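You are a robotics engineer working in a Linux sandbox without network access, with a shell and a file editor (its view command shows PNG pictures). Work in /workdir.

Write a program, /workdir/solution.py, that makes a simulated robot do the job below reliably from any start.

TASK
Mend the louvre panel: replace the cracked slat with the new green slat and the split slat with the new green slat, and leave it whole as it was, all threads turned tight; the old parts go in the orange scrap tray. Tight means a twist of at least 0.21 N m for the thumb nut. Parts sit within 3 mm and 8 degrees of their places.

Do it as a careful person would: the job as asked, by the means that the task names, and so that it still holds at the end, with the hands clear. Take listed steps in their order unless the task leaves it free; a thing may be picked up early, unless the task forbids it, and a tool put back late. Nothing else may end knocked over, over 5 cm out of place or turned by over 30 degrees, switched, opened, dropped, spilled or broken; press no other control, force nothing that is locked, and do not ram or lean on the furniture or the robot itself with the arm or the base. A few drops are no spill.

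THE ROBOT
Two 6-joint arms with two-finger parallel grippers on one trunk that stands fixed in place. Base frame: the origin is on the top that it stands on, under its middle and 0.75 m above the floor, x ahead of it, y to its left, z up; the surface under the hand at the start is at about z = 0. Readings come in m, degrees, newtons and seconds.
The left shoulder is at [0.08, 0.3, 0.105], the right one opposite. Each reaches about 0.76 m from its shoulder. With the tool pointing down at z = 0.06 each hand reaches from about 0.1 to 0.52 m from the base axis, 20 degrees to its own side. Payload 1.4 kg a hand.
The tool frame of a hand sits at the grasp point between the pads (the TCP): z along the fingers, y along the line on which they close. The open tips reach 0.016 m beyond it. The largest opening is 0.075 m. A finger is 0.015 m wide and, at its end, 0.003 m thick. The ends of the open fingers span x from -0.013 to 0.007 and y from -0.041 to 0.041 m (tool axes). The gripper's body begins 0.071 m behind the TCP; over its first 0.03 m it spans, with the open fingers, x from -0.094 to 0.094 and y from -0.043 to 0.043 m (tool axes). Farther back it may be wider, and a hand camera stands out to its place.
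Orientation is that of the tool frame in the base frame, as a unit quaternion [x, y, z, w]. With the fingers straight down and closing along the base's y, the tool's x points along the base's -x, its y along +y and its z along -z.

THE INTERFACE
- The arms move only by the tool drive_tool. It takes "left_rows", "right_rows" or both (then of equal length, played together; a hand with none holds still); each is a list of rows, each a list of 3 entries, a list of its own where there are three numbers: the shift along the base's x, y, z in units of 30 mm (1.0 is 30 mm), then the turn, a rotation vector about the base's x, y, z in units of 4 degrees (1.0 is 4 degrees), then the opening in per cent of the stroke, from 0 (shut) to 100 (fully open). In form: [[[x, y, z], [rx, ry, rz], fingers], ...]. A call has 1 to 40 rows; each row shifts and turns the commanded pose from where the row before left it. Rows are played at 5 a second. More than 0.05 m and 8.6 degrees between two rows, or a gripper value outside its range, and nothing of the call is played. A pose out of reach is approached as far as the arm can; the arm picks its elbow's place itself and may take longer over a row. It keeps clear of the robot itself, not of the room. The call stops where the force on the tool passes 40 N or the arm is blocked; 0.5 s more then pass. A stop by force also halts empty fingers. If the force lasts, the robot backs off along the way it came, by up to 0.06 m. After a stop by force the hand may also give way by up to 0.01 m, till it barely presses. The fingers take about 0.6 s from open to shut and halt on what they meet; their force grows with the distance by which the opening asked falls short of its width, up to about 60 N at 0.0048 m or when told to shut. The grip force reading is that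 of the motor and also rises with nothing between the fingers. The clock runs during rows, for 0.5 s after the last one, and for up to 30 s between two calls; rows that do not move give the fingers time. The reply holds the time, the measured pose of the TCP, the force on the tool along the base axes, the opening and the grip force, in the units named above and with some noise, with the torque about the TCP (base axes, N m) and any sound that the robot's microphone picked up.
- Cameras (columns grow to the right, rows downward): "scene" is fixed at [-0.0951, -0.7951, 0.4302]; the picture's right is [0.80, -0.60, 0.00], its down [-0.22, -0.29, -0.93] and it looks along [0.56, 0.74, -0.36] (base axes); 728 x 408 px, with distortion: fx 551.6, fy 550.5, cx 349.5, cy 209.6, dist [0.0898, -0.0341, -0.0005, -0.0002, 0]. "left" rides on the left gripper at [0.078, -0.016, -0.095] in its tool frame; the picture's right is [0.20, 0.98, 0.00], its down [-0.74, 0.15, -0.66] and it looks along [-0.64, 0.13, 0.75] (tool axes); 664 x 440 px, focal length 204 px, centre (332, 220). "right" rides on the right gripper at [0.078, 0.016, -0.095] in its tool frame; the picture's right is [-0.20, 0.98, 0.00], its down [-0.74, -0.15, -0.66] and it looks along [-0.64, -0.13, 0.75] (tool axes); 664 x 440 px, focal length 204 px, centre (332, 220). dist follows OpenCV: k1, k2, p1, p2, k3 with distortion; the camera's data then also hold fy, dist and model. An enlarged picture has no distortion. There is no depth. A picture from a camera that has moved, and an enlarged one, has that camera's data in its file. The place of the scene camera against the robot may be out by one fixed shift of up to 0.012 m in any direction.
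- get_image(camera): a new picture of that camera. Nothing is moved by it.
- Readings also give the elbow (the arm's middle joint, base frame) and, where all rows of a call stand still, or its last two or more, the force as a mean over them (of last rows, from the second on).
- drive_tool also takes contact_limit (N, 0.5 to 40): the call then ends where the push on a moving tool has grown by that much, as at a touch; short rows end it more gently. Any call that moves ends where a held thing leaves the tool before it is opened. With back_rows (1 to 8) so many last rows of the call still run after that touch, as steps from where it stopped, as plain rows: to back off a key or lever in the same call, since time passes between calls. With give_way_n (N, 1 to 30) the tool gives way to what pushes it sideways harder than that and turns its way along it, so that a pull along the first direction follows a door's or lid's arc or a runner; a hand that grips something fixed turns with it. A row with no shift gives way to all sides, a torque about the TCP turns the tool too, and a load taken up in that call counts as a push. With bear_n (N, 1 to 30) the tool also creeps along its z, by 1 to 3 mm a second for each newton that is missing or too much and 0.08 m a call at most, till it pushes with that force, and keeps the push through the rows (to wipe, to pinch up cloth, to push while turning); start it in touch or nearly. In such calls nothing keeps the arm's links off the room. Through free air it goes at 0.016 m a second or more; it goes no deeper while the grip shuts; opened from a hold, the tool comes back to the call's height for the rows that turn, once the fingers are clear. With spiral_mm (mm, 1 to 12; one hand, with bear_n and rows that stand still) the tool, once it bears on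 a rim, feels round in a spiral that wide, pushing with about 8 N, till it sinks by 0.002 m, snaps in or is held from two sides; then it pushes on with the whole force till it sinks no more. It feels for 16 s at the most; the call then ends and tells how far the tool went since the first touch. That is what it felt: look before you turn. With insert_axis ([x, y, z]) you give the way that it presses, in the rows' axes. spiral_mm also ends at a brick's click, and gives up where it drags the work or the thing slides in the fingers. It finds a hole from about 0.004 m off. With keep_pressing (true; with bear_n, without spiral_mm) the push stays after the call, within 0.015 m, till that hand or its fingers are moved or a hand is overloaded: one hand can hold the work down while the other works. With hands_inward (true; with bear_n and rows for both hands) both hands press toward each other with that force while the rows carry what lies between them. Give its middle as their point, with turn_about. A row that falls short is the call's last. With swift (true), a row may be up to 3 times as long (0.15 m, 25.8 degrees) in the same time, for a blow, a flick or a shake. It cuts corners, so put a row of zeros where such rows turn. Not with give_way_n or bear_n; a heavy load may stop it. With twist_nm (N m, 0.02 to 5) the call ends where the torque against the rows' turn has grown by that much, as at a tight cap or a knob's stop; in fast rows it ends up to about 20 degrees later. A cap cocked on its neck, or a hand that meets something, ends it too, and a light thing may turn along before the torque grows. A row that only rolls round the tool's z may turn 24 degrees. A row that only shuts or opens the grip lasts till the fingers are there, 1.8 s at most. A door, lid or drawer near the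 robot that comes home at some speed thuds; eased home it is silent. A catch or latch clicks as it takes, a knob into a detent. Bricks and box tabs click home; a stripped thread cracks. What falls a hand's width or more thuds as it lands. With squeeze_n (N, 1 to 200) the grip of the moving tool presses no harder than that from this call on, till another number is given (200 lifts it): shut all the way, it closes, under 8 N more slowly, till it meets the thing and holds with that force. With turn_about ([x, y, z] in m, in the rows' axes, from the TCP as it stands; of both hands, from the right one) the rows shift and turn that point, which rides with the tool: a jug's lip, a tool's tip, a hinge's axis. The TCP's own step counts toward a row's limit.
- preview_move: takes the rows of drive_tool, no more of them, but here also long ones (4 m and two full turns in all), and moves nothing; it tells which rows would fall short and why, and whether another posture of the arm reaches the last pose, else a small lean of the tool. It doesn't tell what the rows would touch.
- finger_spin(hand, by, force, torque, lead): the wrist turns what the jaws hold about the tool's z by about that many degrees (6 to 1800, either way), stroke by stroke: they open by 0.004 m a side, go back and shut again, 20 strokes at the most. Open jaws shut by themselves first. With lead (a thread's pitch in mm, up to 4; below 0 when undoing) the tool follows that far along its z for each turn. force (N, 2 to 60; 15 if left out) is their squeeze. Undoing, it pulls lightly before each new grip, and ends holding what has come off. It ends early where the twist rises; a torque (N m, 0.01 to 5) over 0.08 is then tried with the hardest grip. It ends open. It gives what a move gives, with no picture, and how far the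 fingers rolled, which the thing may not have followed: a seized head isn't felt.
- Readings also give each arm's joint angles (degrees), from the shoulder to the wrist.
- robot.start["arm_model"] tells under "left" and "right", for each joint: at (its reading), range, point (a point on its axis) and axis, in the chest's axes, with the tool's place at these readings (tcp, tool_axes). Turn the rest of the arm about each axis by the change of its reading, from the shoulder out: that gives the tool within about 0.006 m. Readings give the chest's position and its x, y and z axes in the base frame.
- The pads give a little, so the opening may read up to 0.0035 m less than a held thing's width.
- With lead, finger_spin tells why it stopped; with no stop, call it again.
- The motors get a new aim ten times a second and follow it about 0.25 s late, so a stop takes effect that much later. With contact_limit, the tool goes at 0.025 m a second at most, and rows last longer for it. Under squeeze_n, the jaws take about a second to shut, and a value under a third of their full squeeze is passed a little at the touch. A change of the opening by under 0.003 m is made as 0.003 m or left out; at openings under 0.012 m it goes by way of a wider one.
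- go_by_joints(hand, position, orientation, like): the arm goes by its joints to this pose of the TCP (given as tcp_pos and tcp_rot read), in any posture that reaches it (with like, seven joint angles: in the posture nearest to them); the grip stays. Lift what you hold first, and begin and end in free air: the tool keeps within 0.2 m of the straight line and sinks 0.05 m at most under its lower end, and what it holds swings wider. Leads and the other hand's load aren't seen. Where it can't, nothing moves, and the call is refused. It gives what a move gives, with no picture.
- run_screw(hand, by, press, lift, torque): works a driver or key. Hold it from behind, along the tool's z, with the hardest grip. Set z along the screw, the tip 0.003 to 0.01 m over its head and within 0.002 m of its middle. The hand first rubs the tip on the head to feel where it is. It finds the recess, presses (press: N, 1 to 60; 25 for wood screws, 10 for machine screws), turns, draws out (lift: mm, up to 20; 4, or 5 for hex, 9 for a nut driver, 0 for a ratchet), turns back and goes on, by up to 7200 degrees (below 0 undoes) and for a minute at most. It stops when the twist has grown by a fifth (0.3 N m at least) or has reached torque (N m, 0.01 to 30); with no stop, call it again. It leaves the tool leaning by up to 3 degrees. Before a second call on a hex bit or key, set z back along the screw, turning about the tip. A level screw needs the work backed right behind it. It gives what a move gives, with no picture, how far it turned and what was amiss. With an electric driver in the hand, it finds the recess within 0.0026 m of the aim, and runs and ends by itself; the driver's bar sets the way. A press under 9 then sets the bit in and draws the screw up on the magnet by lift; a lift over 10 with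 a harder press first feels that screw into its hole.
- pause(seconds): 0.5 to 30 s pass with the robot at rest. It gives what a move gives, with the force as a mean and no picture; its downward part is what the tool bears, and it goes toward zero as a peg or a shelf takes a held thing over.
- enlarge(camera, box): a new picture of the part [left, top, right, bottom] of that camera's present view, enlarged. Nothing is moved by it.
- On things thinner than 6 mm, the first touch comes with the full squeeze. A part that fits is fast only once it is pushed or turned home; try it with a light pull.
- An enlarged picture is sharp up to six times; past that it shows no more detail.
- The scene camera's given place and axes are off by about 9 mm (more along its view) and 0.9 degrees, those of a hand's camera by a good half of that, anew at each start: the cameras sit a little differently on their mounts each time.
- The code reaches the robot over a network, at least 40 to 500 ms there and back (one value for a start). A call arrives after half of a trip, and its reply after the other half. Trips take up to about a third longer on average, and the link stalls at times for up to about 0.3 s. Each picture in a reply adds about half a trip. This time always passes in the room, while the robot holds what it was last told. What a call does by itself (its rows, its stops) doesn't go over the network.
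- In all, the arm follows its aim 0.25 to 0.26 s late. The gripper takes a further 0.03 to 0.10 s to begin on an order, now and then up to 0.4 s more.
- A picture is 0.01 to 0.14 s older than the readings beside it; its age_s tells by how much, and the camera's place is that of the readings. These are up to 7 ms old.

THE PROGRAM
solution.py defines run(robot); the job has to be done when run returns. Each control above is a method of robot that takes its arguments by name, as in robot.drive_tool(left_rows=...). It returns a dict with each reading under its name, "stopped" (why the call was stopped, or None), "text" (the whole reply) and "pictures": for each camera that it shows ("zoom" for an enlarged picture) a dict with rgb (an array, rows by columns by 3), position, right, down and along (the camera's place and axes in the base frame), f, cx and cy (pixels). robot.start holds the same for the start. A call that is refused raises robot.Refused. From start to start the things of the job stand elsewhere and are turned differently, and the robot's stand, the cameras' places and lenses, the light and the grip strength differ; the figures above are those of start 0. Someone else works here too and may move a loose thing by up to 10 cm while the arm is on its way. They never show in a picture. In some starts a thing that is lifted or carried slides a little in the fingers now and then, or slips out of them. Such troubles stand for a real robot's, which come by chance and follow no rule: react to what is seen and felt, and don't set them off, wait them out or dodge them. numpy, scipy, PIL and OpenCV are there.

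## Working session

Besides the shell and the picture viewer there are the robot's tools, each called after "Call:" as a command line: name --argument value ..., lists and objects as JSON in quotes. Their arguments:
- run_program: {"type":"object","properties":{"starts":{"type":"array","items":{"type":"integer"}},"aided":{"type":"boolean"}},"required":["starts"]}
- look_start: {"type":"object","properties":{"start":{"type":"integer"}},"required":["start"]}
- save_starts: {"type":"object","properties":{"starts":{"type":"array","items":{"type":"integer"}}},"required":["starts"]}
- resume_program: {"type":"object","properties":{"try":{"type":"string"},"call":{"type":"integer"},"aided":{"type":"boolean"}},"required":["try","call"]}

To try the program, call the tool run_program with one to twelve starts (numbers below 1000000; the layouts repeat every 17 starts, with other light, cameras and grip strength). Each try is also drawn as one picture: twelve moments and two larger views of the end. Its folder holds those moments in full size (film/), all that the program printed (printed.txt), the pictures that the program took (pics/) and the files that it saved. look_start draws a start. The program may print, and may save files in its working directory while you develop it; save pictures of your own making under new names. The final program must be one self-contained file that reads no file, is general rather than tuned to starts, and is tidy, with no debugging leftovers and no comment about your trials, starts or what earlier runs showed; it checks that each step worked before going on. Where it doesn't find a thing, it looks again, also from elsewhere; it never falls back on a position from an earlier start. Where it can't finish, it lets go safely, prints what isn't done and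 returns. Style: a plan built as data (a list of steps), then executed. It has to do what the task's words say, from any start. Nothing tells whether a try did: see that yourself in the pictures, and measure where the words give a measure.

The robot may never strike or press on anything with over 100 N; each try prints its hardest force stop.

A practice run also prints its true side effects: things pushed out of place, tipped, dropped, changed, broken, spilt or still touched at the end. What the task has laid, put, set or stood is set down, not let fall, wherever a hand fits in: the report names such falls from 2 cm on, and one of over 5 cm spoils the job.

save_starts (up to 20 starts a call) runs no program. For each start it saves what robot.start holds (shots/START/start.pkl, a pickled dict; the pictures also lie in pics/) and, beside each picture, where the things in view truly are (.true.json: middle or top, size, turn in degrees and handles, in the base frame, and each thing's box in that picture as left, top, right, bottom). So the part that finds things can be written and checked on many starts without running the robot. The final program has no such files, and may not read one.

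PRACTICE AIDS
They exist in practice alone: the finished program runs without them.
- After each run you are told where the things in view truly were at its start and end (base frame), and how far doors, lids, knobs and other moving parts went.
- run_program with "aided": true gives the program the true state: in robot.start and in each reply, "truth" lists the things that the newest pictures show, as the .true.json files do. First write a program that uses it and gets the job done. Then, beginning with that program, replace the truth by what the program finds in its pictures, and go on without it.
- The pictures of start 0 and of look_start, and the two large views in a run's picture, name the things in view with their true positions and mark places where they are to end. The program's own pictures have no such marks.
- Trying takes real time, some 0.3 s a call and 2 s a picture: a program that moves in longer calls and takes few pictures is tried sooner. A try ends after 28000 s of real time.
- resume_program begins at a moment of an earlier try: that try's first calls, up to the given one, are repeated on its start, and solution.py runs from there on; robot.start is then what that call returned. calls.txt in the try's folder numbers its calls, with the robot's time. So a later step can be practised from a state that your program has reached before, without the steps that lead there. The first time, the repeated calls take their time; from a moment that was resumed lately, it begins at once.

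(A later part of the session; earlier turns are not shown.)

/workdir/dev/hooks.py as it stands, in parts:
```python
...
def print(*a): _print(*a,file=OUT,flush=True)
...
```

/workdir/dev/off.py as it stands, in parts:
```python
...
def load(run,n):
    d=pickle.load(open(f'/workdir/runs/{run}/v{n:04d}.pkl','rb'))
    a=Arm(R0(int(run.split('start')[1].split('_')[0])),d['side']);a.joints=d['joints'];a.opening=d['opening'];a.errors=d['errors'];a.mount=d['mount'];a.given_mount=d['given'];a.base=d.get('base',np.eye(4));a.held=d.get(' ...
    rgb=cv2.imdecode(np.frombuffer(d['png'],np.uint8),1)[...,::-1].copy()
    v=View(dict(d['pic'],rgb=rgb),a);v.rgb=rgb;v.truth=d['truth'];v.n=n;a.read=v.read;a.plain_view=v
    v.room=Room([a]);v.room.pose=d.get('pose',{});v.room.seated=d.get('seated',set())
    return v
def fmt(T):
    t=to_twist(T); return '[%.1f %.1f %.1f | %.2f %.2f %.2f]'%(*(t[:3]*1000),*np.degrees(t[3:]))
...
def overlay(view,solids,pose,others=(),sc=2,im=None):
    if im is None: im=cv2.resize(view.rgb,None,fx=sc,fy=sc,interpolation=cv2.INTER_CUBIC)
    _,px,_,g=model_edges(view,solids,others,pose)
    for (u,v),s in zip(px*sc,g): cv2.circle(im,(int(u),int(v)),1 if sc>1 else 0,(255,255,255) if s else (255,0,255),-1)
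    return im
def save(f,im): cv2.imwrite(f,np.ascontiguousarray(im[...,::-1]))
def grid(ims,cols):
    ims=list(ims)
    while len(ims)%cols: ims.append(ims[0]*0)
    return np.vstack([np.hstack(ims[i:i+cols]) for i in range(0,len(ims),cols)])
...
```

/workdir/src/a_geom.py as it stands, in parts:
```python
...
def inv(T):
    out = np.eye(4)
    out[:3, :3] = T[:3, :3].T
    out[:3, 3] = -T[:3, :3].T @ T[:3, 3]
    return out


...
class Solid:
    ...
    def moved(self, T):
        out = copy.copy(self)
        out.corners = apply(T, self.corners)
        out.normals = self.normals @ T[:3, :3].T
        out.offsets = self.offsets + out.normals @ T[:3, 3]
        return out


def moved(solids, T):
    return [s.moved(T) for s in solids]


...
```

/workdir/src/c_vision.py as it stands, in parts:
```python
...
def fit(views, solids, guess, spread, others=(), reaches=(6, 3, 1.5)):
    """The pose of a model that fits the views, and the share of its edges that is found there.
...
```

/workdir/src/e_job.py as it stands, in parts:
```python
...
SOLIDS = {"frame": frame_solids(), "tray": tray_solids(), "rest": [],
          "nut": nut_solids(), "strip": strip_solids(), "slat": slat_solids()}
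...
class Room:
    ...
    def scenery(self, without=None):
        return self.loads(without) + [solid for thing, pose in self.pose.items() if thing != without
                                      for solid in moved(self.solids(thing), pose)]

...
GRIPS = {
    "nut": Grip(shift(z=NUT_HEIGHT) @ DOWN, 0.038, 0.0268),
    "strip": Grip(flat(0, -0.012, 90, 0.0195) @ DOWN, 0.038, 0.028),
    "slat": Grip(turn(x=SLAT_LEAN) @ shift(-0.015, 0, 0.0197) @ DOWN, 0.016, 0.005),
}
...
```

View /workdir/tmp/a.png

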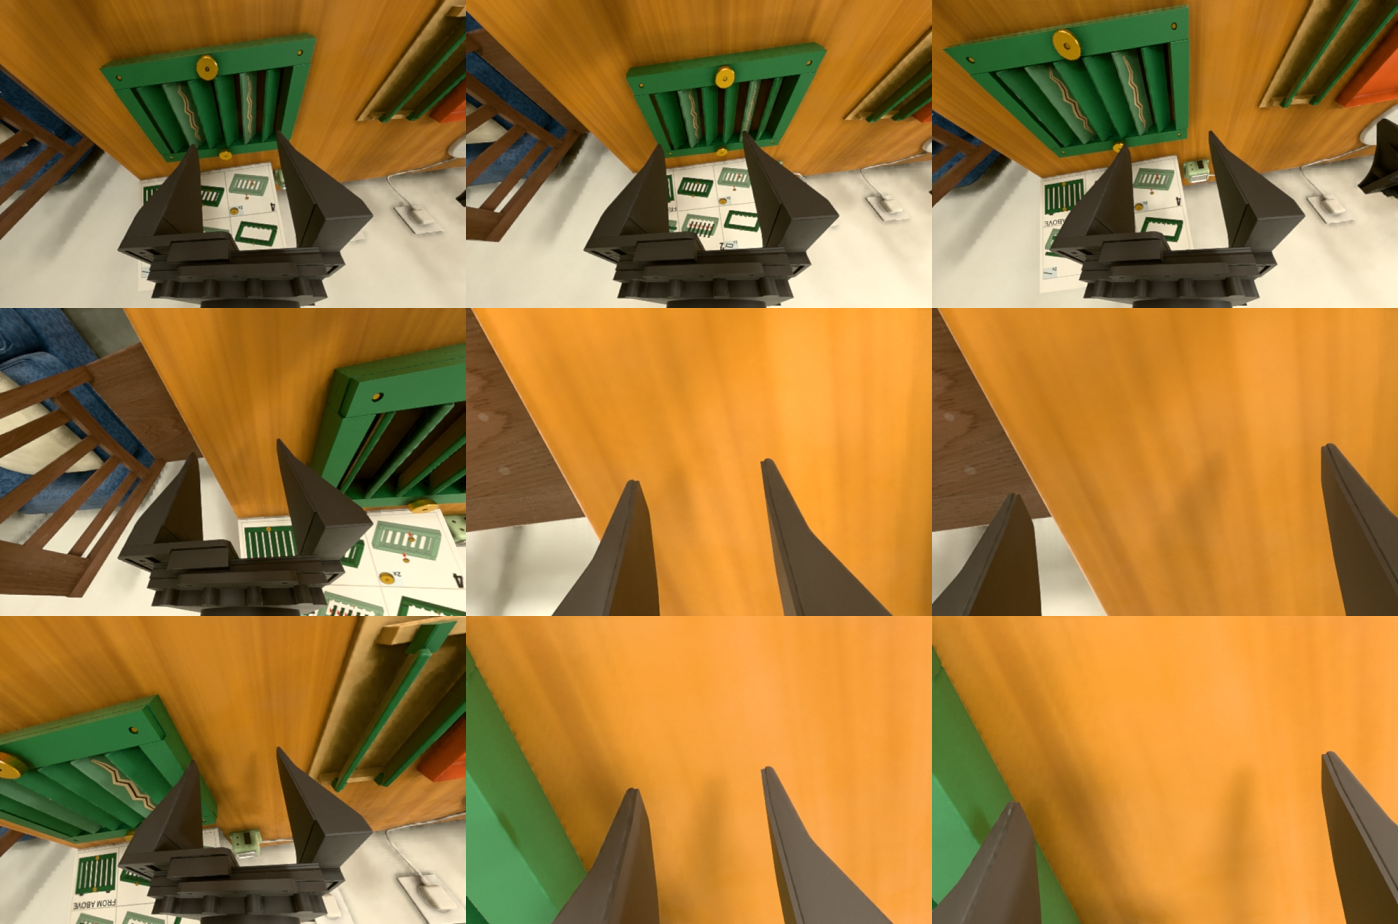

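```bash
cd /workdir && python3 - <<'E'
exec(open('dev/off.py').read())
ims=[]
for run,n,k in (('013_start12',2,1),('013_start12',6,9),('013_start15',2,1),('013_start15',2,2)):
    ims.append(cv2.imread(f'runs/{run}/f{n:04d}_{k:03d}.jpg')[:560,100:1000,::-1])
save('tmp/a.png',cv2.resize(grid(ims,2),None,fx=.8,fy=.8,interpolation=cv2.INTER_AREA))
E
grep -n -A12 "=== step 4" runs/013_start2/out.txt | cut -c1-220 | head -30; grep -n "SLIP" -B8 -A8 runs/013_start2/out.txt | cut -c1-220 | head -80
```

```text
30:=== step 4 take off the near nut: call 59, clock 82, real 83
31-DEV spot [160.0 -12.0 0.0 | 0.00 0.00 50.00]
32-   fit [65] 58 [344.8 -174.3 -0.4 | -0.08 0.43 2.14] moved [-0.8 -1.3 -0.4 | -0.07 0.43 -0.15] 0.59
33-   fit [68] 58 [344.1 -173.7 -0.1 | -0.03 0.47 2.31] moved [-0.6 0.6 -0.1 | -0.02 0.47 0.17] 0.58
34-   fit [75] 58 [343.9 -174.4 -0.2 | -0.03 0.54 2.37] moved [-0.3 -0.7 -0.2 | -0.02 0.54 0.06] 0.42
35-   fit [82] 58 [343.9 -174.7 -0.1 | -0.04 0.55 2.49] moved [-0.0 -0.3 -0.1 | -0.03 0.55 0.12] 0.42
36-   fit [89] 58 [343.7 -174.7 -0.0 | -0.06 0.54 2.63] moved [-0.2 -0.0 -0.0 | -0.05 0.54 0.15] 0.40
37-   fit [96] 58 [343.5 -174.9 -0.3 | -0.08 0.49 2.68] moved [-0.2 -0.1 -0.3 | -0.07 0.49 0.05] 0.36
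38-DEV gripped [-0.2 0.1 0.0 | -0.23 -0.07 -0.33] 0.0262
39-   fit [101] 3 [252.2 -178.0 80.6 | -65.06 -166.59 -0.33] moved [1.6 0.2 -2.2 | -0.48 0.76 0.12] 0.61
40-DEV in hand [-0.2 0.0 0.0 | 0.00 -0.07 0.00] -> [1.4 0.2 -2.1 | -0.48 0.69 0.12] 0.61
41-   #102 drive_tool stopped in row 3 (right hand): the held thing left the tool; the commanded pose is now the measured one
42-SLIPPED a nut slipped out of the fingers
34-   fit [75] 58 [343.9 -174.4 -0.2 | -0.03 0.54 2.37] moved [-0.3 -0.7 -0.2 | -0.02 0.54 0.06] 0.42
35-   fit [82] 58 [343.9 -174.7 -0.1 | -0.04 0.55 2.49] moved [-0.0 -0.3 -0.1 | -0.03 0.55 0.12] 0.42
36-   fit [89] 58 [343.7 -174.7 -0.0 | -0.06 0.54 2.63] moved [-0.2 -0.0 -0.0 | -0.05 0.54 0.15] 0.40
37-   fit [96] 58 [343.5 -174.9 -0.3 | -0.08 0.49 2.68] moved [-0.2 -0.1 -0.3 | -0.07 0.49 0.05] 0.36
38-DEV gripped [-0.2 0.1 0.0 | -0.23 -0.07 -0.33] 0.0262
39-   fit [101] 3 [252.2 -178.0 80.6 | -65.06 -166.59 -0.33] moved [1.6 0.2 -2.2 | -0.48 0.76 0.12] 0.61
40-DEV in hand [-0.2 0.0 0.0 | 0.00 -0.07 0.00] -> [1.4 0.2 -2.1 | -0.48 0.69 0.12] 0.61
41-   #102 drive_tool stopped in row 3 (right hand): the held thing left the tool; the commanded pose is now the measured one
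42:SLIPPED a nut slipped out of the fingers
43:DEV SLIP ('nut', -1) [252.9 -179.0 86.9 | -0.59 0.62 -42.50] in frame [-91.4 0.0 86.4 | -0.32 0.20 -45.18]
44-DEV [([0.255, -0.178, 0.05], 92.0, 0), ([0.435, -0.17, 0.044], -87.0, 0)]
45-DEV [([0.255, -0.178, 0.05], 92.0, 0), ([0.435, -0.17, 0.044], -87.0, 0)]
46-DEV spot [160.0 -12.0 0.0 | 0.00 0.00 50.00]
47-   fit [114] 58 [343.6 -175.1 -0.5 | -0.12 0.49 2.66] moved [0.1 -0.2 -0.5 | -0.11 0.49 -0.02] 0.28
48-   fit [117] 58 [344.7 -174.2 -0.4 | -0.09 0.10 2.84] moved [4.3 0.3 -0.4 | -0.08 0.10 -1.16] 0.33
49-   fit [117] 58 [342.5 -134.2 0.0 | 0.03 0.29 2.86] moved [5.7 10.3 0.0 | 0.04 0.29 -1.14] 0.14
50-   fit [117] 58 [346.7 -214.1 -0.6 | 0.15 0.17 2.89] moved [3.4 2.5 -0.6 | 0.16 0.17 -1.11] 0.06
51-   fit [117] 58 [316.8 -174.2 0.5 | 3.04 -4.57 -2.55] moved [6.6 -1.0 0.5 | 3.51 -4.23 9.44] 0.10
--
70-   fit [194] 55 [343.3 -176.4 -0.2 | -0.24 -0.05 2.75] moved [-0.2 -0.2 -0.2 | -0.24 -0.05 -0.08] 0.82
71-   fit [202] 55 [343.1 -176.6 -0.1 | -0.28 0.02 2.80] moved [-0.2 -0.2 -0.1 | -0.28 0.03 0.05] 0.91
72-   fit [210] 55 [343.8 -176.8 -0.4 | -0.27 -0.02 2.73] moved [0.6 -0.3 -0.4 | -0.27 -0.02 -0.07] 0.96
73-   fit [220] 55 [344.2 -177.0 -0.2 | -0.29 -0.17 2.62] moved [0.4 -0.2 -0.2 | -0.29 -0.17 -0.10] 0.91
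74-DEV gripped [-0.3 0.7 -0.2 | -0.01 -0.22 -0.02] 0.0262
75-   fit [225] 3 [432.2 -171.7 79.7 | -64.73 -166.59 -0.81] moved [1.4 0.4 -1.9 | -0.17 1.61 0.09] 0.41
76-DEV in hand [-0.3 0.0 -0.2 | 0.00 -0.22 0.00] -> [1.1 0.4 -2.0 | -0.17 1.39 0.10] 0.41
77-   #227 drive_tool stopped in row 7 (right hand): the held thing left the tool; the commanded pose is now the measured one
78:SLIPPED a nut slipped out of the fingers
79:DEV SLIP ('nut', 1) [324.3 -78.1 88.7 | -0.13 -0.08 -5.08] in frame [-15.1 99.2 89.4 | 0.15 0.11 -7.70]
80-DEV [([0.163, -0.013, 0.007], 2.0, 0), ([0.356, -0.089, 0.009], 125.0, 17)]
81-DEV [([0.163, -0.013, 0.007], 2.0, 0), ([0.356, -0.089, 0.009], 125.0, 17)]
82-   fit [235] 3 [359.9 -89.3 -0.2 | -0.13 0.03 -0.02] moved [-0.4 3.8 -0.2 | -0.13 0.03 -0.02] 0.00
83-   fit [235] 3 [360.3 -198.1 0.0 | 0.00 0.00 0.00] moved [0.0 0.0 0.0 | 0.00 0.00 0.00] 0.00
84-   fit [237] 3 [477.3 -180.1 0.0 | 0.00 0.00 0.00] moved [0.0 0.0 0.0 | 0.00 0.00 0.00] 0.00
85-   fit [237] 3 [358.7 -101.9 0.3 | 0.01 -0.00 -0.01] moved [1.3 0.3 0.3 | 0.01 -0.00 -0.01] 0.49
86-   fit [237] 3 [330.3 -60.1 0.0 | 0.00 0.00 0.00] moved [0.0 0.0 0.0 | 0.00 0.00 0.00] 0.00
87-=== step 6 take off the near strip: call 237, clock 446, real 663
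```

View /workdir/tmp/a.png

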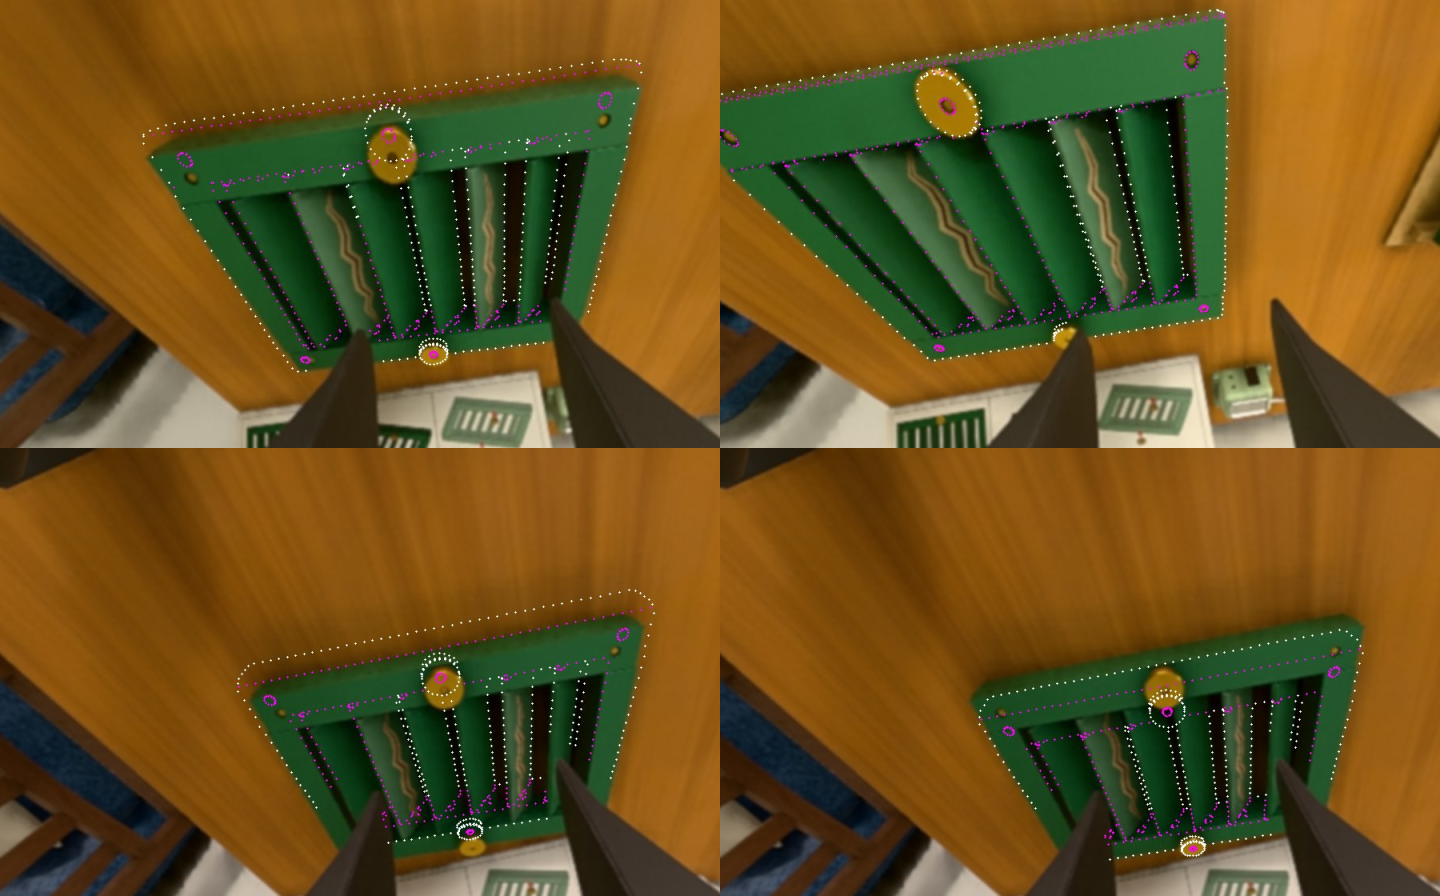

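```bash
cd /workdir && grep -E "^#(9[7-9]|10[0-5]|22[1-9]) " runs/013_start2/log.txt | cut -c1-220; sed -n '/=== step 6/,$p' runs/013_start2/out.txt | cut -c1-200
```

```text
#97 t=181.2 right n=2 {} pos [ 254.9 -177.3   67. ] F [0.8, 0.7, 0.2] T [0.02, -0.01, 0.01] open 38.0 grip 0 
#98 t=182.4 right n=2 {} pos [ 254.9 -177.4   67. ] F [0.3, 0.7, -0.3] T [-0.01, -0.04, -0.03] open 26.2 grip 57 
#99 t=184.0 right n=5 {'contact_limit': 5} pos [ 254.  -178.1   79.4] F [0.8, 1.0, -0.5] T [-0.03, -0.03, 0.0] open 26.2 grip 58 
#102 t=185.8 right n=3 {} pos [ 253.8 -177.2  110.4] F [0.3, -1.1, -0.8] T [-0.01, -0.08, -0.02] open 0.0 grip 43 stopped in row 3 (right hand): the held thing left the tool; the commanded pose is now the measured one
#103 t=187.2 right n=2 {} pos [ 254.1 -177.3  110.3] F [-0.3, -0.1, 0.4] T [0.0, 0.04, 0.02] open 74.9 grip 0 
#105 t=188.4 right n=2 {} pos [ 253.5 -177.4  129. ] F [0.5, 0.7, -0.2] T [0.0, -0.02, -0.02] open 74.9 grip 0 
#221 t=432.3 right n=2 {} pos [ 433.9 -171.2   66.5] F [-3.8, -0.3, -0.9] T [0.03, -0.06, -0.02] open 38.4 grip 0 
#222 t=433.5 right n=2 {} pos [ 434.2 -170.9   66.8] F [0.7, 0.3, 0.8] T [0.01, 0.0, -0.01] open 26.2 grip 58 
#223 t=435.1 right n=5 {'contact_limit': 5} pos [ 433.4 -170.9   79. ] F [1.8, 0.9, 0.0] T [0.01, -0.05, -0.01] open 26.2 grip 58 
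#226 t=436.8 right n=3 {} pos [ 433.4 -171.9  112.6] F [0.0, 0.3, -0.9] T [-0.01, 0.03, -0.01] open 26.2 grip 58 
#227 t=438.5 right n=16 {} pos [324.  -76.4 111.9] F [3.0, 1.1, 0.8] T [0.02, 0.03, 0.02] open 0.0 grip 43 stopped in row 7 (right hand): the held thing left the tool; the commanded pose is now the measured one
#228 t=440.0 right n=2 {} pos [323.7 -76.6 111.6] F [-0.4, 0.1, 0.2] T [0.01, 0.06, 0.02] open 74.9 grip 0 
=== step 6 take off the near strip: call 237, clock 446, real 663
   #238 drive_tool right hand out of reach, approached as far as the arm can: row 3 (row 3: joint 4 at its end (1 is at the shoulder); short by 0.024 m and 1.0 degrees)
   #239 drive_tool right hand out of reach, approached as far as the arm can: row 1 (row 1: joint 4 at its end (1 is at the shoulder); short by 0.012 m and 0.0 degrees)
   #240 drive_tool right hand out of reach, approached as far as the arm can: row 1 (row 1: joint 4 at its end (1 is at the shoulder); short by 0.013 m and 0.0 degrees)
DEV spot [320.0 -456.0 0.0 | 0.00 0.00 -90.00]
   fit [245] 52 [345.2 -176.2 0.4 | 0.35 0.09 2.48] moved [1.0 0.7 0.4 | 0.35 0.08 -0.15] 0.44
   fit [248] 52 [345.2 -177.6 -0.2 | 0.00 0.15 2.49] moved [3.9 -0.9 -0.2 | 0.01 0.15 -1.51] 0.85
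   fit [251] 52 [344.3 -175.2 0.7 | 0.34 0.12 2.69] moved [-0.8 2.5 0.7 | 0.34 0.11 0.21] 0.63
   fit [253] 52 [344.1 -175.1 0.4 | 0.41 0.15 2.66] moved [-0.2 0.1 0.4 | 0.41 0.14 -0.03] 0.42
DEV gripped [-0.5 0.3 -0.0 | -0.03 -0.24 0.02] 0.0281
   fit [265, 264] 4 [298.9 -271.4 112.4 | -69.31 165.98 0.16] moved [0.8 -0.2 -0.1 | -0.01 -0.29 -0.24] 1.00
DEV in hand [-0.5 0.0 -0.0 | 0.00 -0.24 0.00] -> [0.3 -0.2 -0.1 | -0.01 -0.52 -0.24] 1.00
DEV set down True [0.6 0.2 -0.3 | -0.06 0.13 0.12] [1.9 0.  4.4] [-0.06  0.02  0.07]
=== step 7 take off the far strip: call 275, clock 496, real 716
DEV spot [320.0 -384.0 0.0 | 0.00 0.00 -90.00]
   fit [282] 48 [344.9 -175.9 -0.6 | 0.23 -0.29 2.71] moved [0.8 -0.8 -0.6 | 0.23 -0.29 0.04] 0.82
   fit [285] 48 [345.1 -176.4 -0.4 | 0.22 -0.31 2.55] moved [0.1 -0.5 -0.4 | 0.21 -0.32 -0.16] 0.82
DEV gripped [-0.3 -0.4 -0.8 | 0.18 -0.04 -0.04] 0.0281
   fit [299, 298] 4 [301.3 -270.0 111.5 | -69.51 166.03 0.18] moved [-0.1 -0.2 0.1 | -0.03 -0.26 -0.28] 0.98
DEV in hand [-0.3 0.0 -0.8 | 0.00 -0.04 0.00] -> [-0.5 -0.2 -0.6 | -0.03 -0.30 -0.28] 0.98
DEV set down True [0.1 -0.3 -1.2 | -0.11 -0.27 0.02] [-1.9  0.1  1.8] [-0.05 -0.12 -0.02]
=== step 8 take out the first damaged slat: call 310, clock 540, real 762
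DEV spot [316.0 40.0 0.0 | 0.00 0.00 2.54]
   fit [318] 44 [343.8 -176.5 -0.8 | -0.30 0.07 2.46] moved [-1.3 -0.0 -0.8 | -0.30 0.08 -0.08] 0.79
   fit [320] 44 [343.2 -175.1 -0.5 | -0.28 -0.06 2.67] moved [-0.5 1.5 -0.5 | -0.28 -0.05 0.21] 0.80
DEV gripped [0.5 -0.2 0.1 | 0.21 0.02 0.20] 0.0049
   fit [332] 3 [290.5 -1.3 109.6 | 3.20 -168.05 -61.02] moved [-0.5 -0.4 -0.0 | 0.16 0.00 0.58] 0.96
DEV in hand [0.5 0.0 0.1 | -0.00 0.02 0.00] -> [0.0 -0.4 0.1 | 0.16 0.02 0.58] 0.96
DEV set down True [0.5 1.3 1.4 | 0.76 -0.07 0.07] [-1.2  0.1  3.6] [ 0.08  0.04 -0.02]
=== step 9 lay it in the scrap tray: call 346, clock 586, real 811
   fit [352] 3 [314.6 46.3 11.1 | 49.68 2.74 -1.53] moved [-1.2 6.9 -2.5 | -0.24 -0.16 -4.11] 0.04
   fit [355] 3 [315.8 49.0 6.1 | 37.58 -0.22 -1.34] moved [-0.2 -1.1 -0.9 | -12.41 -0.75 -1.11] 0.87
   fit [358] 3 [313.9 49.9 6.1 | 35.89 -0.40 -1.37] moved [-2.0 0.7 -0.6 | -1.69 -0.19 0.04] 0.97
   fit [360] 3 [313.7 49.9 6.3 | 35.50 -0.26 -1.39] moved [-0.2 0.0 0.2 | -0.39 0.12 -0.06] 0.91
DEV gripped [1.0 0.3 -0.6 | -0.17 0.06 0.07] 0.0429
   fit [379] 5 [337.7 372.0 0.1 | -0.01 0.00 -0.08] moved [2.3 0.0 0.1 | -0.01 0.00 -0.19] 0.78
DEV set down True [0.0 0.4 -1.6 | 0.23 -0.17 0.13] [ 1.3 -0.6  3.7] [0.06 0.08 0.  ]
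=== step 10 put a new slat in its place: call 394, clock 649, real 875
   fit [398] 3 [328.2 162.9 30.0 | -0.36 0.41 10.27] moved [-1.5 4.4 1.3 | 0.39 -0.03 0.16] 0.45
   fit [401] 3 [334.4 159.8 30.1 | 1.97 -0.13 10.08] moved [1.1 0.9 0.1 | 1.96 -0.27 2.08] 0.78
   fit [404] 3 [329.6 161.7 31.6 | 2.68 0.11 10.08] moved [-4.4 2.8 1.4 | 0.72 0.18 -0.01] 0.34
   fit [406] 3 [328.6 162.3 31.7 | -0.16 -0.12 9.90] moved [-0.9 0.7 0.1 | -2.84 0.01 -0.18] 0.24
DEV gripped [-0.0 0.5 -0.6 | -0.29 -0.08 -0.10] 0.0049
   fit [418] 3 [287.9 -1.1 116.6 | 5.82 -167.56 -61.28] moved [1.5 0.0 -2.8 | -0.00 1.05 0.00] 0.97
DEV in hand [-0.0 -0.4 -0.6 | 0.16 -0.08 0.58] -> [1.4 -0.4 -3.4 | 0.16 0.97 0.58] 0.97
   fit [421] 41 [343.7 -175.3 -0.3 | -0.21 -0.01 2.60] moved [0.5 -0.3 -0.3 | -0.21 -0.01 -0.07] 0.74
   fit [423] 3 [328.7 -125.2 84.2 | -4.48 168.73 61.76] moved [0.0 0.0 -0.0 | -0.00 0.17 -0.00] 0.91
DEV in hand [1.4 -0.4 -3.4 | 0.16 0.97 0.58] -> [1.4 -0.4 -3.4 | 0.16 1.15 0.58] 0.91
   fit [425] 41 [343.4 -175.7 -0.3 | -0.18 -0.08 2.54] moved [-0.3 -0.4 -0.3 | -0.18 -0.07 -0.06] 0.76
DEV seat [0.2 0.1 26.7 | -0.07 0.09 -0.31] [ 0.9 -0.6  0.5] [-0.04  0.01  0.  ]
DEV seat [-0.2 1.0 9.6 | 0.65 0.07 0.05] [ 0.5 -0.9  3.6] [ 0.04 -0.01  0.01]
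DEV seat [-0.1 0.9 9.4 | 1.01 0.03 -0.20] [ 0.3 -1.5  4.7] [0.05 0.08 0.11]
DEV seat [-0.3 0.6 9.2 | 1.26 -0.19 -0.28] [-0.8 -1.7  5.6] [0.05 0.03 0.07]
DEV seat [0.0 1.2 9.2 | 1.88 -0.17 -0.38] [-1.6 -0.9  4.2] [ 0.07 -0.02 -0.01]
DEV seat [0.6 2.7 9.0 | 1.76 -0.32 0.05] [-1.2 -0.6  4.4] [ 0.06 -0.05 -0.02]
DEV seat [0.6 2.7 9.0 | 1.76 -0.32 0.05] [-1.2 -0.6  4.4] [ 0.06 -0.05 -0.02]
   fit [449] 41 [343.5 -174.3 -0.3 | -0.18 -0.08 2.41] moved [0.1 1.4 -0.3 | -0.18 -0.08 -0.14] 0.77
   fit [451] 3 [327.3 -127.6 81.2 | 4.24 -168.45 -60.82] moved [-0.1 0.0 -0.0 | -0.00 1.17 -0.00] 1.00
DEV in hand [1.4 -0.4 -3.4 | 0.16 1.15 0.58] -> [1.3 -0.4 -3.4 | 0.17 2.31 0.58] 1.00
   fit [454] 41 [343.1 -174.2 -0.1 | -0.19 -0.07 2.44] moved [-0.4 0.1 -0.1 | -0.19 -0.07 0.04] 0.76
DEV seat [0.1 -0.3 27.8 | 0.02 0.02 -0.18] [-0.1  0.5  0. ] [-0.04  0.   -0.01]
DEV seat [-0.7 1.1 9.7 | 0.53 0.25 0.16] [-0.4 -2.4  3. ] [0.   0.07 0.17]
DEV seat [-0.4 1.9 9.3 | 0.64 0.29 0.06] [ 0.3 -3.6  6.4] [ 0.03 -0.06 -0.03]
DEV seat [-0.0 2.0 9.2 | 1.14 -0.05 -0.06] [-0.1 -2.3  6. ] [0.04 0.06 0.13]
DEV seat [0.4 3.3 9.3 | 1.72 -0.03 -0.16] [-0.8 -1.   4.3] [ 0.04  0.03 -0.01]
DEV seat [0.6 3.8 9.0 | 1.75 -0.11 0.06] [-0.5 -0.7  4.8] [ 0.08 -0.05 -0.04]
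DEV seat [0.6 3.8 9.0 | 1.75 -0.11 0.06] [-0.5 -0.7  4.8] [ 0.08 -0.05 -0.04]
   fit [478] 41 [343.0 -173.1 -0.1 | -0.21 -0.03 1.92] moved [-0.0 1.2 -0.1 | -0.21 -0.03 -0.52] 0.78
   fit [480] 3 [327.2 -125.7 81.0 | -3.53 168.30 61.19] moved [-0.1 0.0 0.1 | -0.00 0.91 -0.00] 0.92
DEV in hand [1.3 -0.4 -3.4 | 0.17 2.31 0.58] -> [1.1 -0.4 -3.4 | 0.17 3.22 0.58] 0.92
   fit [484] 41 [342.7 -172.5 -0.1 | -0.21 -0.03 2.03] moved [-0.3 0.6 -0.1 | -0.21 -0.03 0.11] 0.80
DEV seat [-0.4 -0.0 28.0 | 0.03 0.22 0.04] [-0.2 -0.2  0.1] [ 0.01 -0.04  0.03]
DEV seat [-0.4 1.1 9.2 | 0.64 0.16 0.16] [ 0.5 -1.8  4.9] [0.06 0.06 0.08]
DEV seat [-0.5 1.1 9.0 | 0.90 0.21 -0.31] [-0.8 -2.9  4.2] [0.09 0.09 0.13]
DEV seat [0.2 1.2 9.2 | 0.91 0.35 -0.38] [-0.2 -2.9  6.5] [0.04 0.08 0.1 ]
DEV seat [0.9 2.4 8.9 | 1.37 0.08 -0.34] [-0.6 -1.2  4.4] [ 0.06 -0.05  0.  ]
DEV seat [1.8 3.4 8.6 | 1.60 -0.43 -0.28] [-0.5 -0.9  5.8] [ 0.1  -0.01  0.  ]
DEV seat [1.8 3.4 8.6 | 1.60 -0.43 -0.28] [-0.5 -0.9  5.8] [ 0.1  -0.01  0.  ]
   fit [509] 41 [343.5 -171.2 -0.2 | -0.20 -0.05 1.61] moved [0.9 1.2 -0.2 | -0.20 -0.05 -0.42] 0.76
   fit [511] 3 [327.7 -124.9 80.8 | -2.55 168.55 60.24] moved [-0.1 0.0 -0.1 | -0.00 1.60 0.00] 0.95
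DEV in hand [1.1 -0.4 -3.4 | 0.17 3.22 0.58] -> [0.9 -0.4 -3.5 | 0.17 4.82 0.58] 0.95
   fit [513] 41 [343.4 -170.4 -0.1 | -0.15 -0.04 1.63] moved [-0.1 0.7 -0.1 | -0.15 -0.04 0.01] 0.75
DEV seat [-0.2 -0.0 27.7 | -0.18 -0.32 -0.04] [-0.1  0.3  0.1] [ 0.01  0.04 -0.02]
DEV seat [1.7 0.5 20.5 | 0.42 -0.56 0.27] [1.  0.1 3.2] [-0.02 -0.15 -0.03]
DEV seat [1.9 1.0 19.8 | 0.80 -0.94 0.27] [-0.2  0.8  1.9] [ 0.02 -0.14 -0.05]
DEV seat [2.7 2.7 18.6 | 1.40 -1.41 0.49] [ 0.4 -0.9  2. ] [ 0.03 -0.2   0.01]
DEV seat [3.3 3.7 18.5 | 1.59 -1.53 0.82] [-1.6 -0.3  2.5] [ 0.09 -0.21  0.  ]
DEV seat [3.8 5.1 18.0 | 2.24 -1.71 0.91] [-0.3  0.2  2.4] [ 0.07 -0.25  0.02]
DEV seat [3.8 5.1 18.0 | 2.24 -1.71 0.91] [-0.3  0.2  2.4] [ 0.07 -0.25  0.02]
FAILED a slat does not go into its seat
```

```bash
cd /workdir && sed -n '/=== step 4/,$p' runs/013_start7/out.txt | grep -v "^   fit" | cut -c1-230
```

```text
=== step 4 take off the near nut: call 61, clock 90, real 89
DEV spot [160.0 -12.0 0.0 | 0.00 0.00 50.00]
DEV gripped [-0.3 -0.6 0.4 | 0.07 -0.13 -0.18] 0.0267
DEV in hand [-0.3 0.0 0.4 | 0.00 -0.13 0.00] -> [1.8 -0.0 -1.5 | -0.21 0.61 -0.04] 0.48
DEV set down True [0.2 -0.4 3.0 | -0.07 0.15 0.09] [-1.  -1.5  4.4] [ 0.02 -0.01 -0.01]
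=== step 5 take off the far nut: call 133, clock 234, real 296
DEV spot [160.0 60.0 0.0 | 0.00 0.00 50.00]
DEV gripped [-0.1 0.0 -0.7 | 0.36 0.20 0.01] 0.0261
DEV in hand [-0.1 0.0 -0.7 | 0.00 0.20 0.00] -> [1.7 0.1 -2.6 | -0.10 1.32 -0.08] 0.51
DEV set down True [0.1 0.9 7.8 | 0.69 -0.11 -0.01] [0.3 1.6 3.3] [0.03 0.03 0.  ]
=== step 6 take off the near strip: call 198, clock 370, real 495
   #200 drive_tool right hand out of reach, approached as far as the arm can: row 14 (row 14: joint 4 at its end (1 is at the shoulder); short by 0.013 m and 1.0 degrees)
   #201 drive_tool right hand out of reach, approached as far as the arm can: row 2 (row 2: joint 4 at its end (1 is at the shoulder); short by 0.023 m and 2.0 degrees)
   #202 drive_tool right hand out of reach, approached as far as the arm can: row 3 (row 3: joint 4 at its end (1 is at the shoulder); short by 0.025 m and 2.0 degrees)
DEV spot [320.0 -456.0 0.0 | 0.00 0.00 -90.00]
DEV gripped [1.0 0.8 -1.0 | 0.16 0.08 -0.06] 0.0282
DEV in hand [1.0 0.0 -1.0 | 0.00 0.08 0.00] -> [0.2 -0.2 2.2 | -0.07 1.86 0.06] 0.98
DEV set down True [0.6 -1.0 2.5 | -0.11 -0.31 -0.14] [-0.1 -0.4  1.5] [-0.01 -0.15 -0.08]
=== step 7 take off the far strip: call 233, clock 416, real 546
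DEV spot [320.0 -384.0 0.0 | 0.00 0.00 -90.00]
DEV gripped [-0.7 -0.1 -1.9 | 0.23 -0.06 -0.33] 0.0282
DEV in hand [-0.7 0.0 -1.9 | 0.00 -0.06 0.00] -> [-0.4 -0.2 -0.7 | -0.10 -0.06 -0.25] 0.84
DEV set down True [-0.1 0.3 0.1 | -0.18 0.29 -0.17] [0.7 0.2 4.8] [-0.01  0.    0.06]
=== step 8 take out the first damaged slat: call 266, clock 460, real 590
DEV spot [340.0 60.0 0.0 | 0.00 0.00 -6.23]
DEV gripped [0.7 -0.9 0.3 | 0.08 0.08 0.02] 0.0051
DEV in hand [0.7 0.0 0.3 | -0.00 0.08 -0.00] -> [0.0 -0.3 0.3 | -0.23 0.08 0.45] 0.96
DEV set down True [0.8 2.6 0.4 | 0.82 -0.35 0.23] [0.6 0.6 3.9] [0.06 0.04 0.02]
=== step 9 lay it in the scrap tray: call 302, clock 508, real 638
DEV gripped [0.5 0.7 -1.2 | -0.06 0.10 -0.12] 0.0432
DEV set down True [-0.2 -0.5 0.8 | 0.01 -0.08 0.05] [3.2 0.  4.6] [ 0.09  0.02 -0.05]
=== step 10 put a new slat in its place: call 350, clock 574, real 696
DEV gripped [0.1 -1.2 -0.4 | 0.13 -0.22 0.05] 0.0051
DEV in hand [0.1 -0.3 -0.4 | -0.23 -0.22 0.45] -> [1.5 -0.3 -2.0 | -0.22 0.17 0.45] 1.00
DEV in hand [1.5 -0.3 -2.0 | -0.22 0.17 0.45] -> [1.6 -0.3 -3.2 | -0.22 0.52 0.44] 1.00
DEV seat [0.6 -0.1 27.7 | 0.01 0.09 -0.05] [0.7 0.5 0.5] [-0.03  0.05  0.02]
DEV seat [-0.2 0.3 12.9 | 0.13 -0.04 0.04] [ 1.3 -2.1  2.2] [-0.04  0.15  0.15]
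DEV seat [-0.9 0.1 11.2 | 0.34 0.40 0.19] [ 0.4 -2.5  2.4] [-0.06  0.12  0.15]
DEV seat [-1.0 0.4 1.4 | 0.13 -0.08 0.14] [-0.1 -1.8  2. ] [0.01 0.09 0.1 ]
DEV seat [-1.0 0.4 1.4 | 0.13 -0.08 0.14] [-0.1 -1.8  2. ] [0.01 0.09 0.1 ]
=== step 11 take out the second damaged slat: call 398, clock 638, real 777
DEV spot [324.0 44.0 0.0 | 0.00 0.00 -6.90]
DEV gripped [-1.0 0.3 0.5 | -0.05 -0.17 0.02] 0.0051
DEV in hand [-1.0 0.0 0.5 | -0.00 -0.17 -0.00] -> [-1.7 -0.2 0.5 | -0.10 -0.17 0.32] 1.00
DEV set down True [0.7 1.7 0.9 | 0.68 -0.08 0.18] [-0.6 -0.2  3.5] [0.04 0.   0.  ]
=== step 12 lay it in the scrap tray: call 433, clock 684, real 826
DEV gripped [0.6 0.7 -0.6 | -0.08 0.20 0.00] 0.0432
DEV set down True [1.2 0.2 -1.0 | 0.11 -0.35 -0.02] [0.4 0.1 3.7] [ 0.07  0.07 -0.03]
=== step 13 put a new slat in its place: call 482, clock 752, real 891
DEV gripped [-0.1 -0.1 -0.1 | 0.04 -0.09 -0.17] 0.0051
DEV in hand [-0.1 -0.2 -0.1 | -0.10 -0.09 0.32] -> [0.4 -0.2 -1.9 | -0.10 0.58 0.31] 1.00
DEV in hand [0.4 -0.2 -1.9 | -0.10 0.58 0.31] -> [0.5 -0.2 -2.8 | -0.09 0.78 0.31] 1.00
DEV seat [-0.5 -0.4 26.5 | 0.13 0.16 -0.32] [0.4 0.  0.3] [-0.01  0.04 -0.02]
DEV seat [-0.1 -0.6 12.5 | 0.04 -0.14 -0.19] [ 0.8 -0.7  1. ] [0.04 0.09 0.11]
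DEV seat [-0.8 -0.9 10.7 | -0.10 0.10 0.13] [ 2.1 -1.9  1.7] [0.03 0.13 0.11]
DEV seat [0.7 -0.9 0.4 | 0.12 0.23 -0.18] [ 0.  -2.1  2.2] [0.02 0.13 0.09]
DEV seat [0.7 -0.9 0.4 | 0.12 0.23 -0.18] [ 0.  -2.1  2.2] [0.02 0.13 0.09]
=== step 14 put on the far strip: call 533, clock 821, real 982
DEV gripped [-0.2 0.3 0.0 | -0.06 0.09 -0.23] 0.0282
DEV in hand [-0.4 -0.0 -0.1 | -0.05 0.66 -0.00] -> [0.5 -0.3 -0.6 | 0.03 0.13 -0.28] 1.00
DEV in hand [0.5 -0.3 -0.6 | 0.03 0.13 -0.28] -> [1.1 -0.1 -1.4 | -0.08 0.35 -0.18] 1.00
DEV seat [1.4 0.9 24.3 | 0.22 -0.28 0.14] [ 0.4 -0.7  0.2] [ 0.01  0.03 -0.01]
DEV seat [0.0 -0.1 -2.1 | 0.03 0.03 0.06] [-0.2  0.7  5. ] [0.08 0.14 0.11]
DEV seat [0.0 -0.1 -2.1 | 0.03 0.03 0.06] [-0.2  0.7  5. ] [0.08 0.14 0.11]
=== step 15 put on the near strip: call 582, clock 877, real 1058
DEV gripped [0.1 -0.5 -0.8 | 0.11 -0.18 -0.03] 0.0282
DEV in hand [-0.1 -0.0 -1.0 | -0.00 0.48 -0.00] -> [-0.2 -0.3 -0.1 | 0.04 0.15 -0.13] 1.00
DEV in hand [-0.2 -0.3 -0.1 | 0.04 0.15 -0.13] -> [0.9 -0.1 -1.5 | 0.03 0.53 -0.03] 1.00
DEV seat [-0.4 -0.5 23.6 | -0.16 0.06 -0.05] [ 0.  -0.1 -0.3] [ 0.02 -0.03 -0.01]
DEV seat [-0.3 -0.5 0.3 | 0.08 0.16 -0.05] [0.6 1.5 4.7] [ 0.02  0.05 -0.03]
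DEV seat [-0.3 -0.5 0.3 | 0.08 0.16 -0.05] [0.6 1.5 4.7] [ 0.02  0.05 -0.03]
=== step 16 put on the far nut: call 633, clock 940, real 1147
DEV gripped [0.1 -0.6 -0.0 | -0.03 -0.01 -0.02] 0.0261
DEV in hand [0.1 0.0 -0.0 | -0.00 -0.01 -0.00] -> [1.4 0.0 0.1 | -0.05 -0.34 0.02] 0.89
DEV in hand [1.4 0.0 0.1 | -0.05 -0.34 0.02] -> [1.3 0.1 1.8 | -0.29 1.41 0.01] 0.40
DEV seat [-0.3 -0.1 13.0 | -0.01 0.26 89.87] [-0.2 -0.4 -0.6] [ 0.01  0.02 -0.02]
DEV seat [0.0 0.2 8.5 | 0.05 -0.38 90.29] [ 2.  -0.7  1.3] [0.04 0.16 0.01]
DEV seat [0.3 -0.2 8.4 | -0.34 -0.42 90.04] [0.4 1.1 2.8] [ 0.06  0.25 -0.02]
DEV seat [0.3 -0.1 8.3 | -0.45 -0.68 90.21] [1.7 0.6 4. ] [-0.03  0.14  0.02]
DEV seat [-0.0 -0.1 7.7 | -0.58 -0.43 90.13] [1.  1.5 4.6] [-0.04  0.14  0.04]
DEV seat [0.4 -0.7 7.2 | -0.70 -0.57 89.88] [-0.1  0.5  5.6] [ 0.08 -0.04  0.04]
=== step 17 run down the far nut: call 687, clock 1019, real 1270
DEV [([0.153, -0.019, 0.007], 147.0, 0), ([0.417, -0.165, 0.05], 24.0, 0)]
DEV [([0.153, -0.019, 0.007], 147.0, 0), ([0.411, -0.164, 0.049], -127.0, 0)]
DEV [([0.153, -0.019, 0.007], 147.0, 0), ([0.417, -0.161, 0.047], 64.0, 0)]
DEV [([0.153, -0.019, 0.007], 147.0, 0), ([0.417, -0.16, 0.046], -116.0, 0)]
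```

```bash
cd /workdir && cat > dev/t12.py <<'E'
exec(open('dev/off.py').read())
import re,os
ims=[]
for run in ['012_start2','012_start7','012_start13','013_start2','013_start7']:
    for f in sorted(glob.glob(f'runs/{run}/v*.pkl')):
        d=pickle.load(open(f,'rb'))
        if d.get('held') and d['held'][0]=='slat' and d['side']=='right' and d['pic']['f']>250:
            n=int(f[-8:-4]); v=load(run,n); a=v.arm
            tool=v.tool
            nominal=inv(GRIPS['slat'].tool)
            out=[]
            for spread in ((5,1,4,.5,2,.5),(5,1,4,.5,.02,.5)):
                pose,share=fit([v],moved(SOLIDS['slat'],nominal),tool,spread,v.room.scenery(a.held))
                pose,share=fit([v],moved(SOLIDS['slat'],nominal),pose,spread,v.room.scenery(a.held))
                out.append(fmt(inv(tool)@pose)+' %.2f'%share)
            print(run,n,d['held'],'prior',fmt(a.in_hand@GRIPS['slat'].tool),*out)
            if run.startswith('013') and len(ims)<4: ims.append(overlay(v,moved(SOLIDS['slat'],nominal),pose,v.room.scenery(a.held),sc=1))
save('tmp/a.png',grid(ims,2))
E
python3 dev/t12.py
```

```text
013_start2 332 ('slat', 4) prior [0.5 0.0 0.1 | -0.00 0.02 0.00] [0.3 0.7 -3.4 | 0.86 0.01 0.31] 1.00 [0.3 0.6 -3.2 | 0.83 0.00 0.33] 1.00
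013_start2 418 ('slat', 'new 0') prior [-0.0 -0.4 -0.6 | 0.16 -0.08 0.58] [1.8 0.4 -6.0 | 0.64 0.31 0.28] 1.00 [1.9 0.5 -6.4 | 0.67 0.00 0.25] 1.00
013_start2 423 ('slat', 'new 0') prior [1.4 -0.4 -3.4 | 0.16 0.97 0.58] [1.8 0.7 -6.3 | 0.83 0.55 -0.06] 1.00 [1.9 0.6 -6.3 | 0.73 0.00 0.05] 1.00
013_start2 451 ('slat', 'new 0') prior [1.4 -0.4 -3.4 | 0.16 1.15 0.58] [1.6 0.6 -6.5 | 0.61 1.82 0.31] 1.00 [2.1 0.9 -8.3 | 0.70 0.00 0.11] 1.00
013_start2 480 ('slat', 'new 0') prior [1.3 -0.4 -3.4 | 0.17 2.31 0.58] [1.5 0.6 -6.6 | 0.64 2.43 0.37] 1.00 [2.0 0.8 -8.5 | 0.66 0.00 0.08] 1.00
013_start2 511 ('slat', 'new 0') prior [1.1 -0.4 -3.4 | 0.17 3.22 0.58] [1.2 0.6 -6.3 | 0.64 4.13 0.09] 0.85 [2.0 1.0 -9.6 | 0.65 0.00 -0.12] 0.85
013_start7 289 ('slat', 4) prior [0.7 0.0 0.3 | -0.00 0.08 -0.00] [0.3 0.7 -4.0 | 0.64 0.49 -0.03] 1.00 [0.4 0.8 -4.7 | 0.74 0.00 -0.03] 1.00
013_start7 370 ('slat', 'new 0') prior [0.1 -0.3 -0.4 | -0.23 -0.22 0.45] [2.0 0.4 -5.0 | 0.63 -0.70 0.07] 1.00 [1.7 0.2 -3.9 | 0.45 -0.00 0.14] 1.00
013_start7 375 ('slat', 'new 0') prior [1.5 -0.3 -2.0 | -0.22 0.17 0.45] [1.7 0.1 -4.6 | 0.30 0.15 0.09] 1.00 [1.8 0.2 -5.1 | 0.34 0.00 0.08] 1.00
013_start7 419 ('slat', 1) prior [-1.0 0.0 0.5 | -0.00 -0.17 -0.00] [-1.3 0.7 -3.2 | 0.49 -0.19 -0.10] 1.00 [-1.4 0.6 -2.9 | 0.44 -0.00 -0.08] 1.00
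013_start7 503 ('slat', 'new 1') prior [-0.1 -0.2 -0.1 | -0.10 -0.09 0.32] [0.7 0.4 -4.0 | 0.44 0.12 -0.02] 1.00 [0.7 0.4 -4.0 | 0.44 0.00 -0.02] 1.00
013_start7 509 ('slat', 'new 1') prior [0.4 -0.2 -1.9 | -0.10 0.58 0.31] [0.6 0.5 -3.6 | 0.07 0.58 -0.36] 1.00 [0.8 0.7 -5.4 | 0.17 0.00 -0.33] 1.00
```

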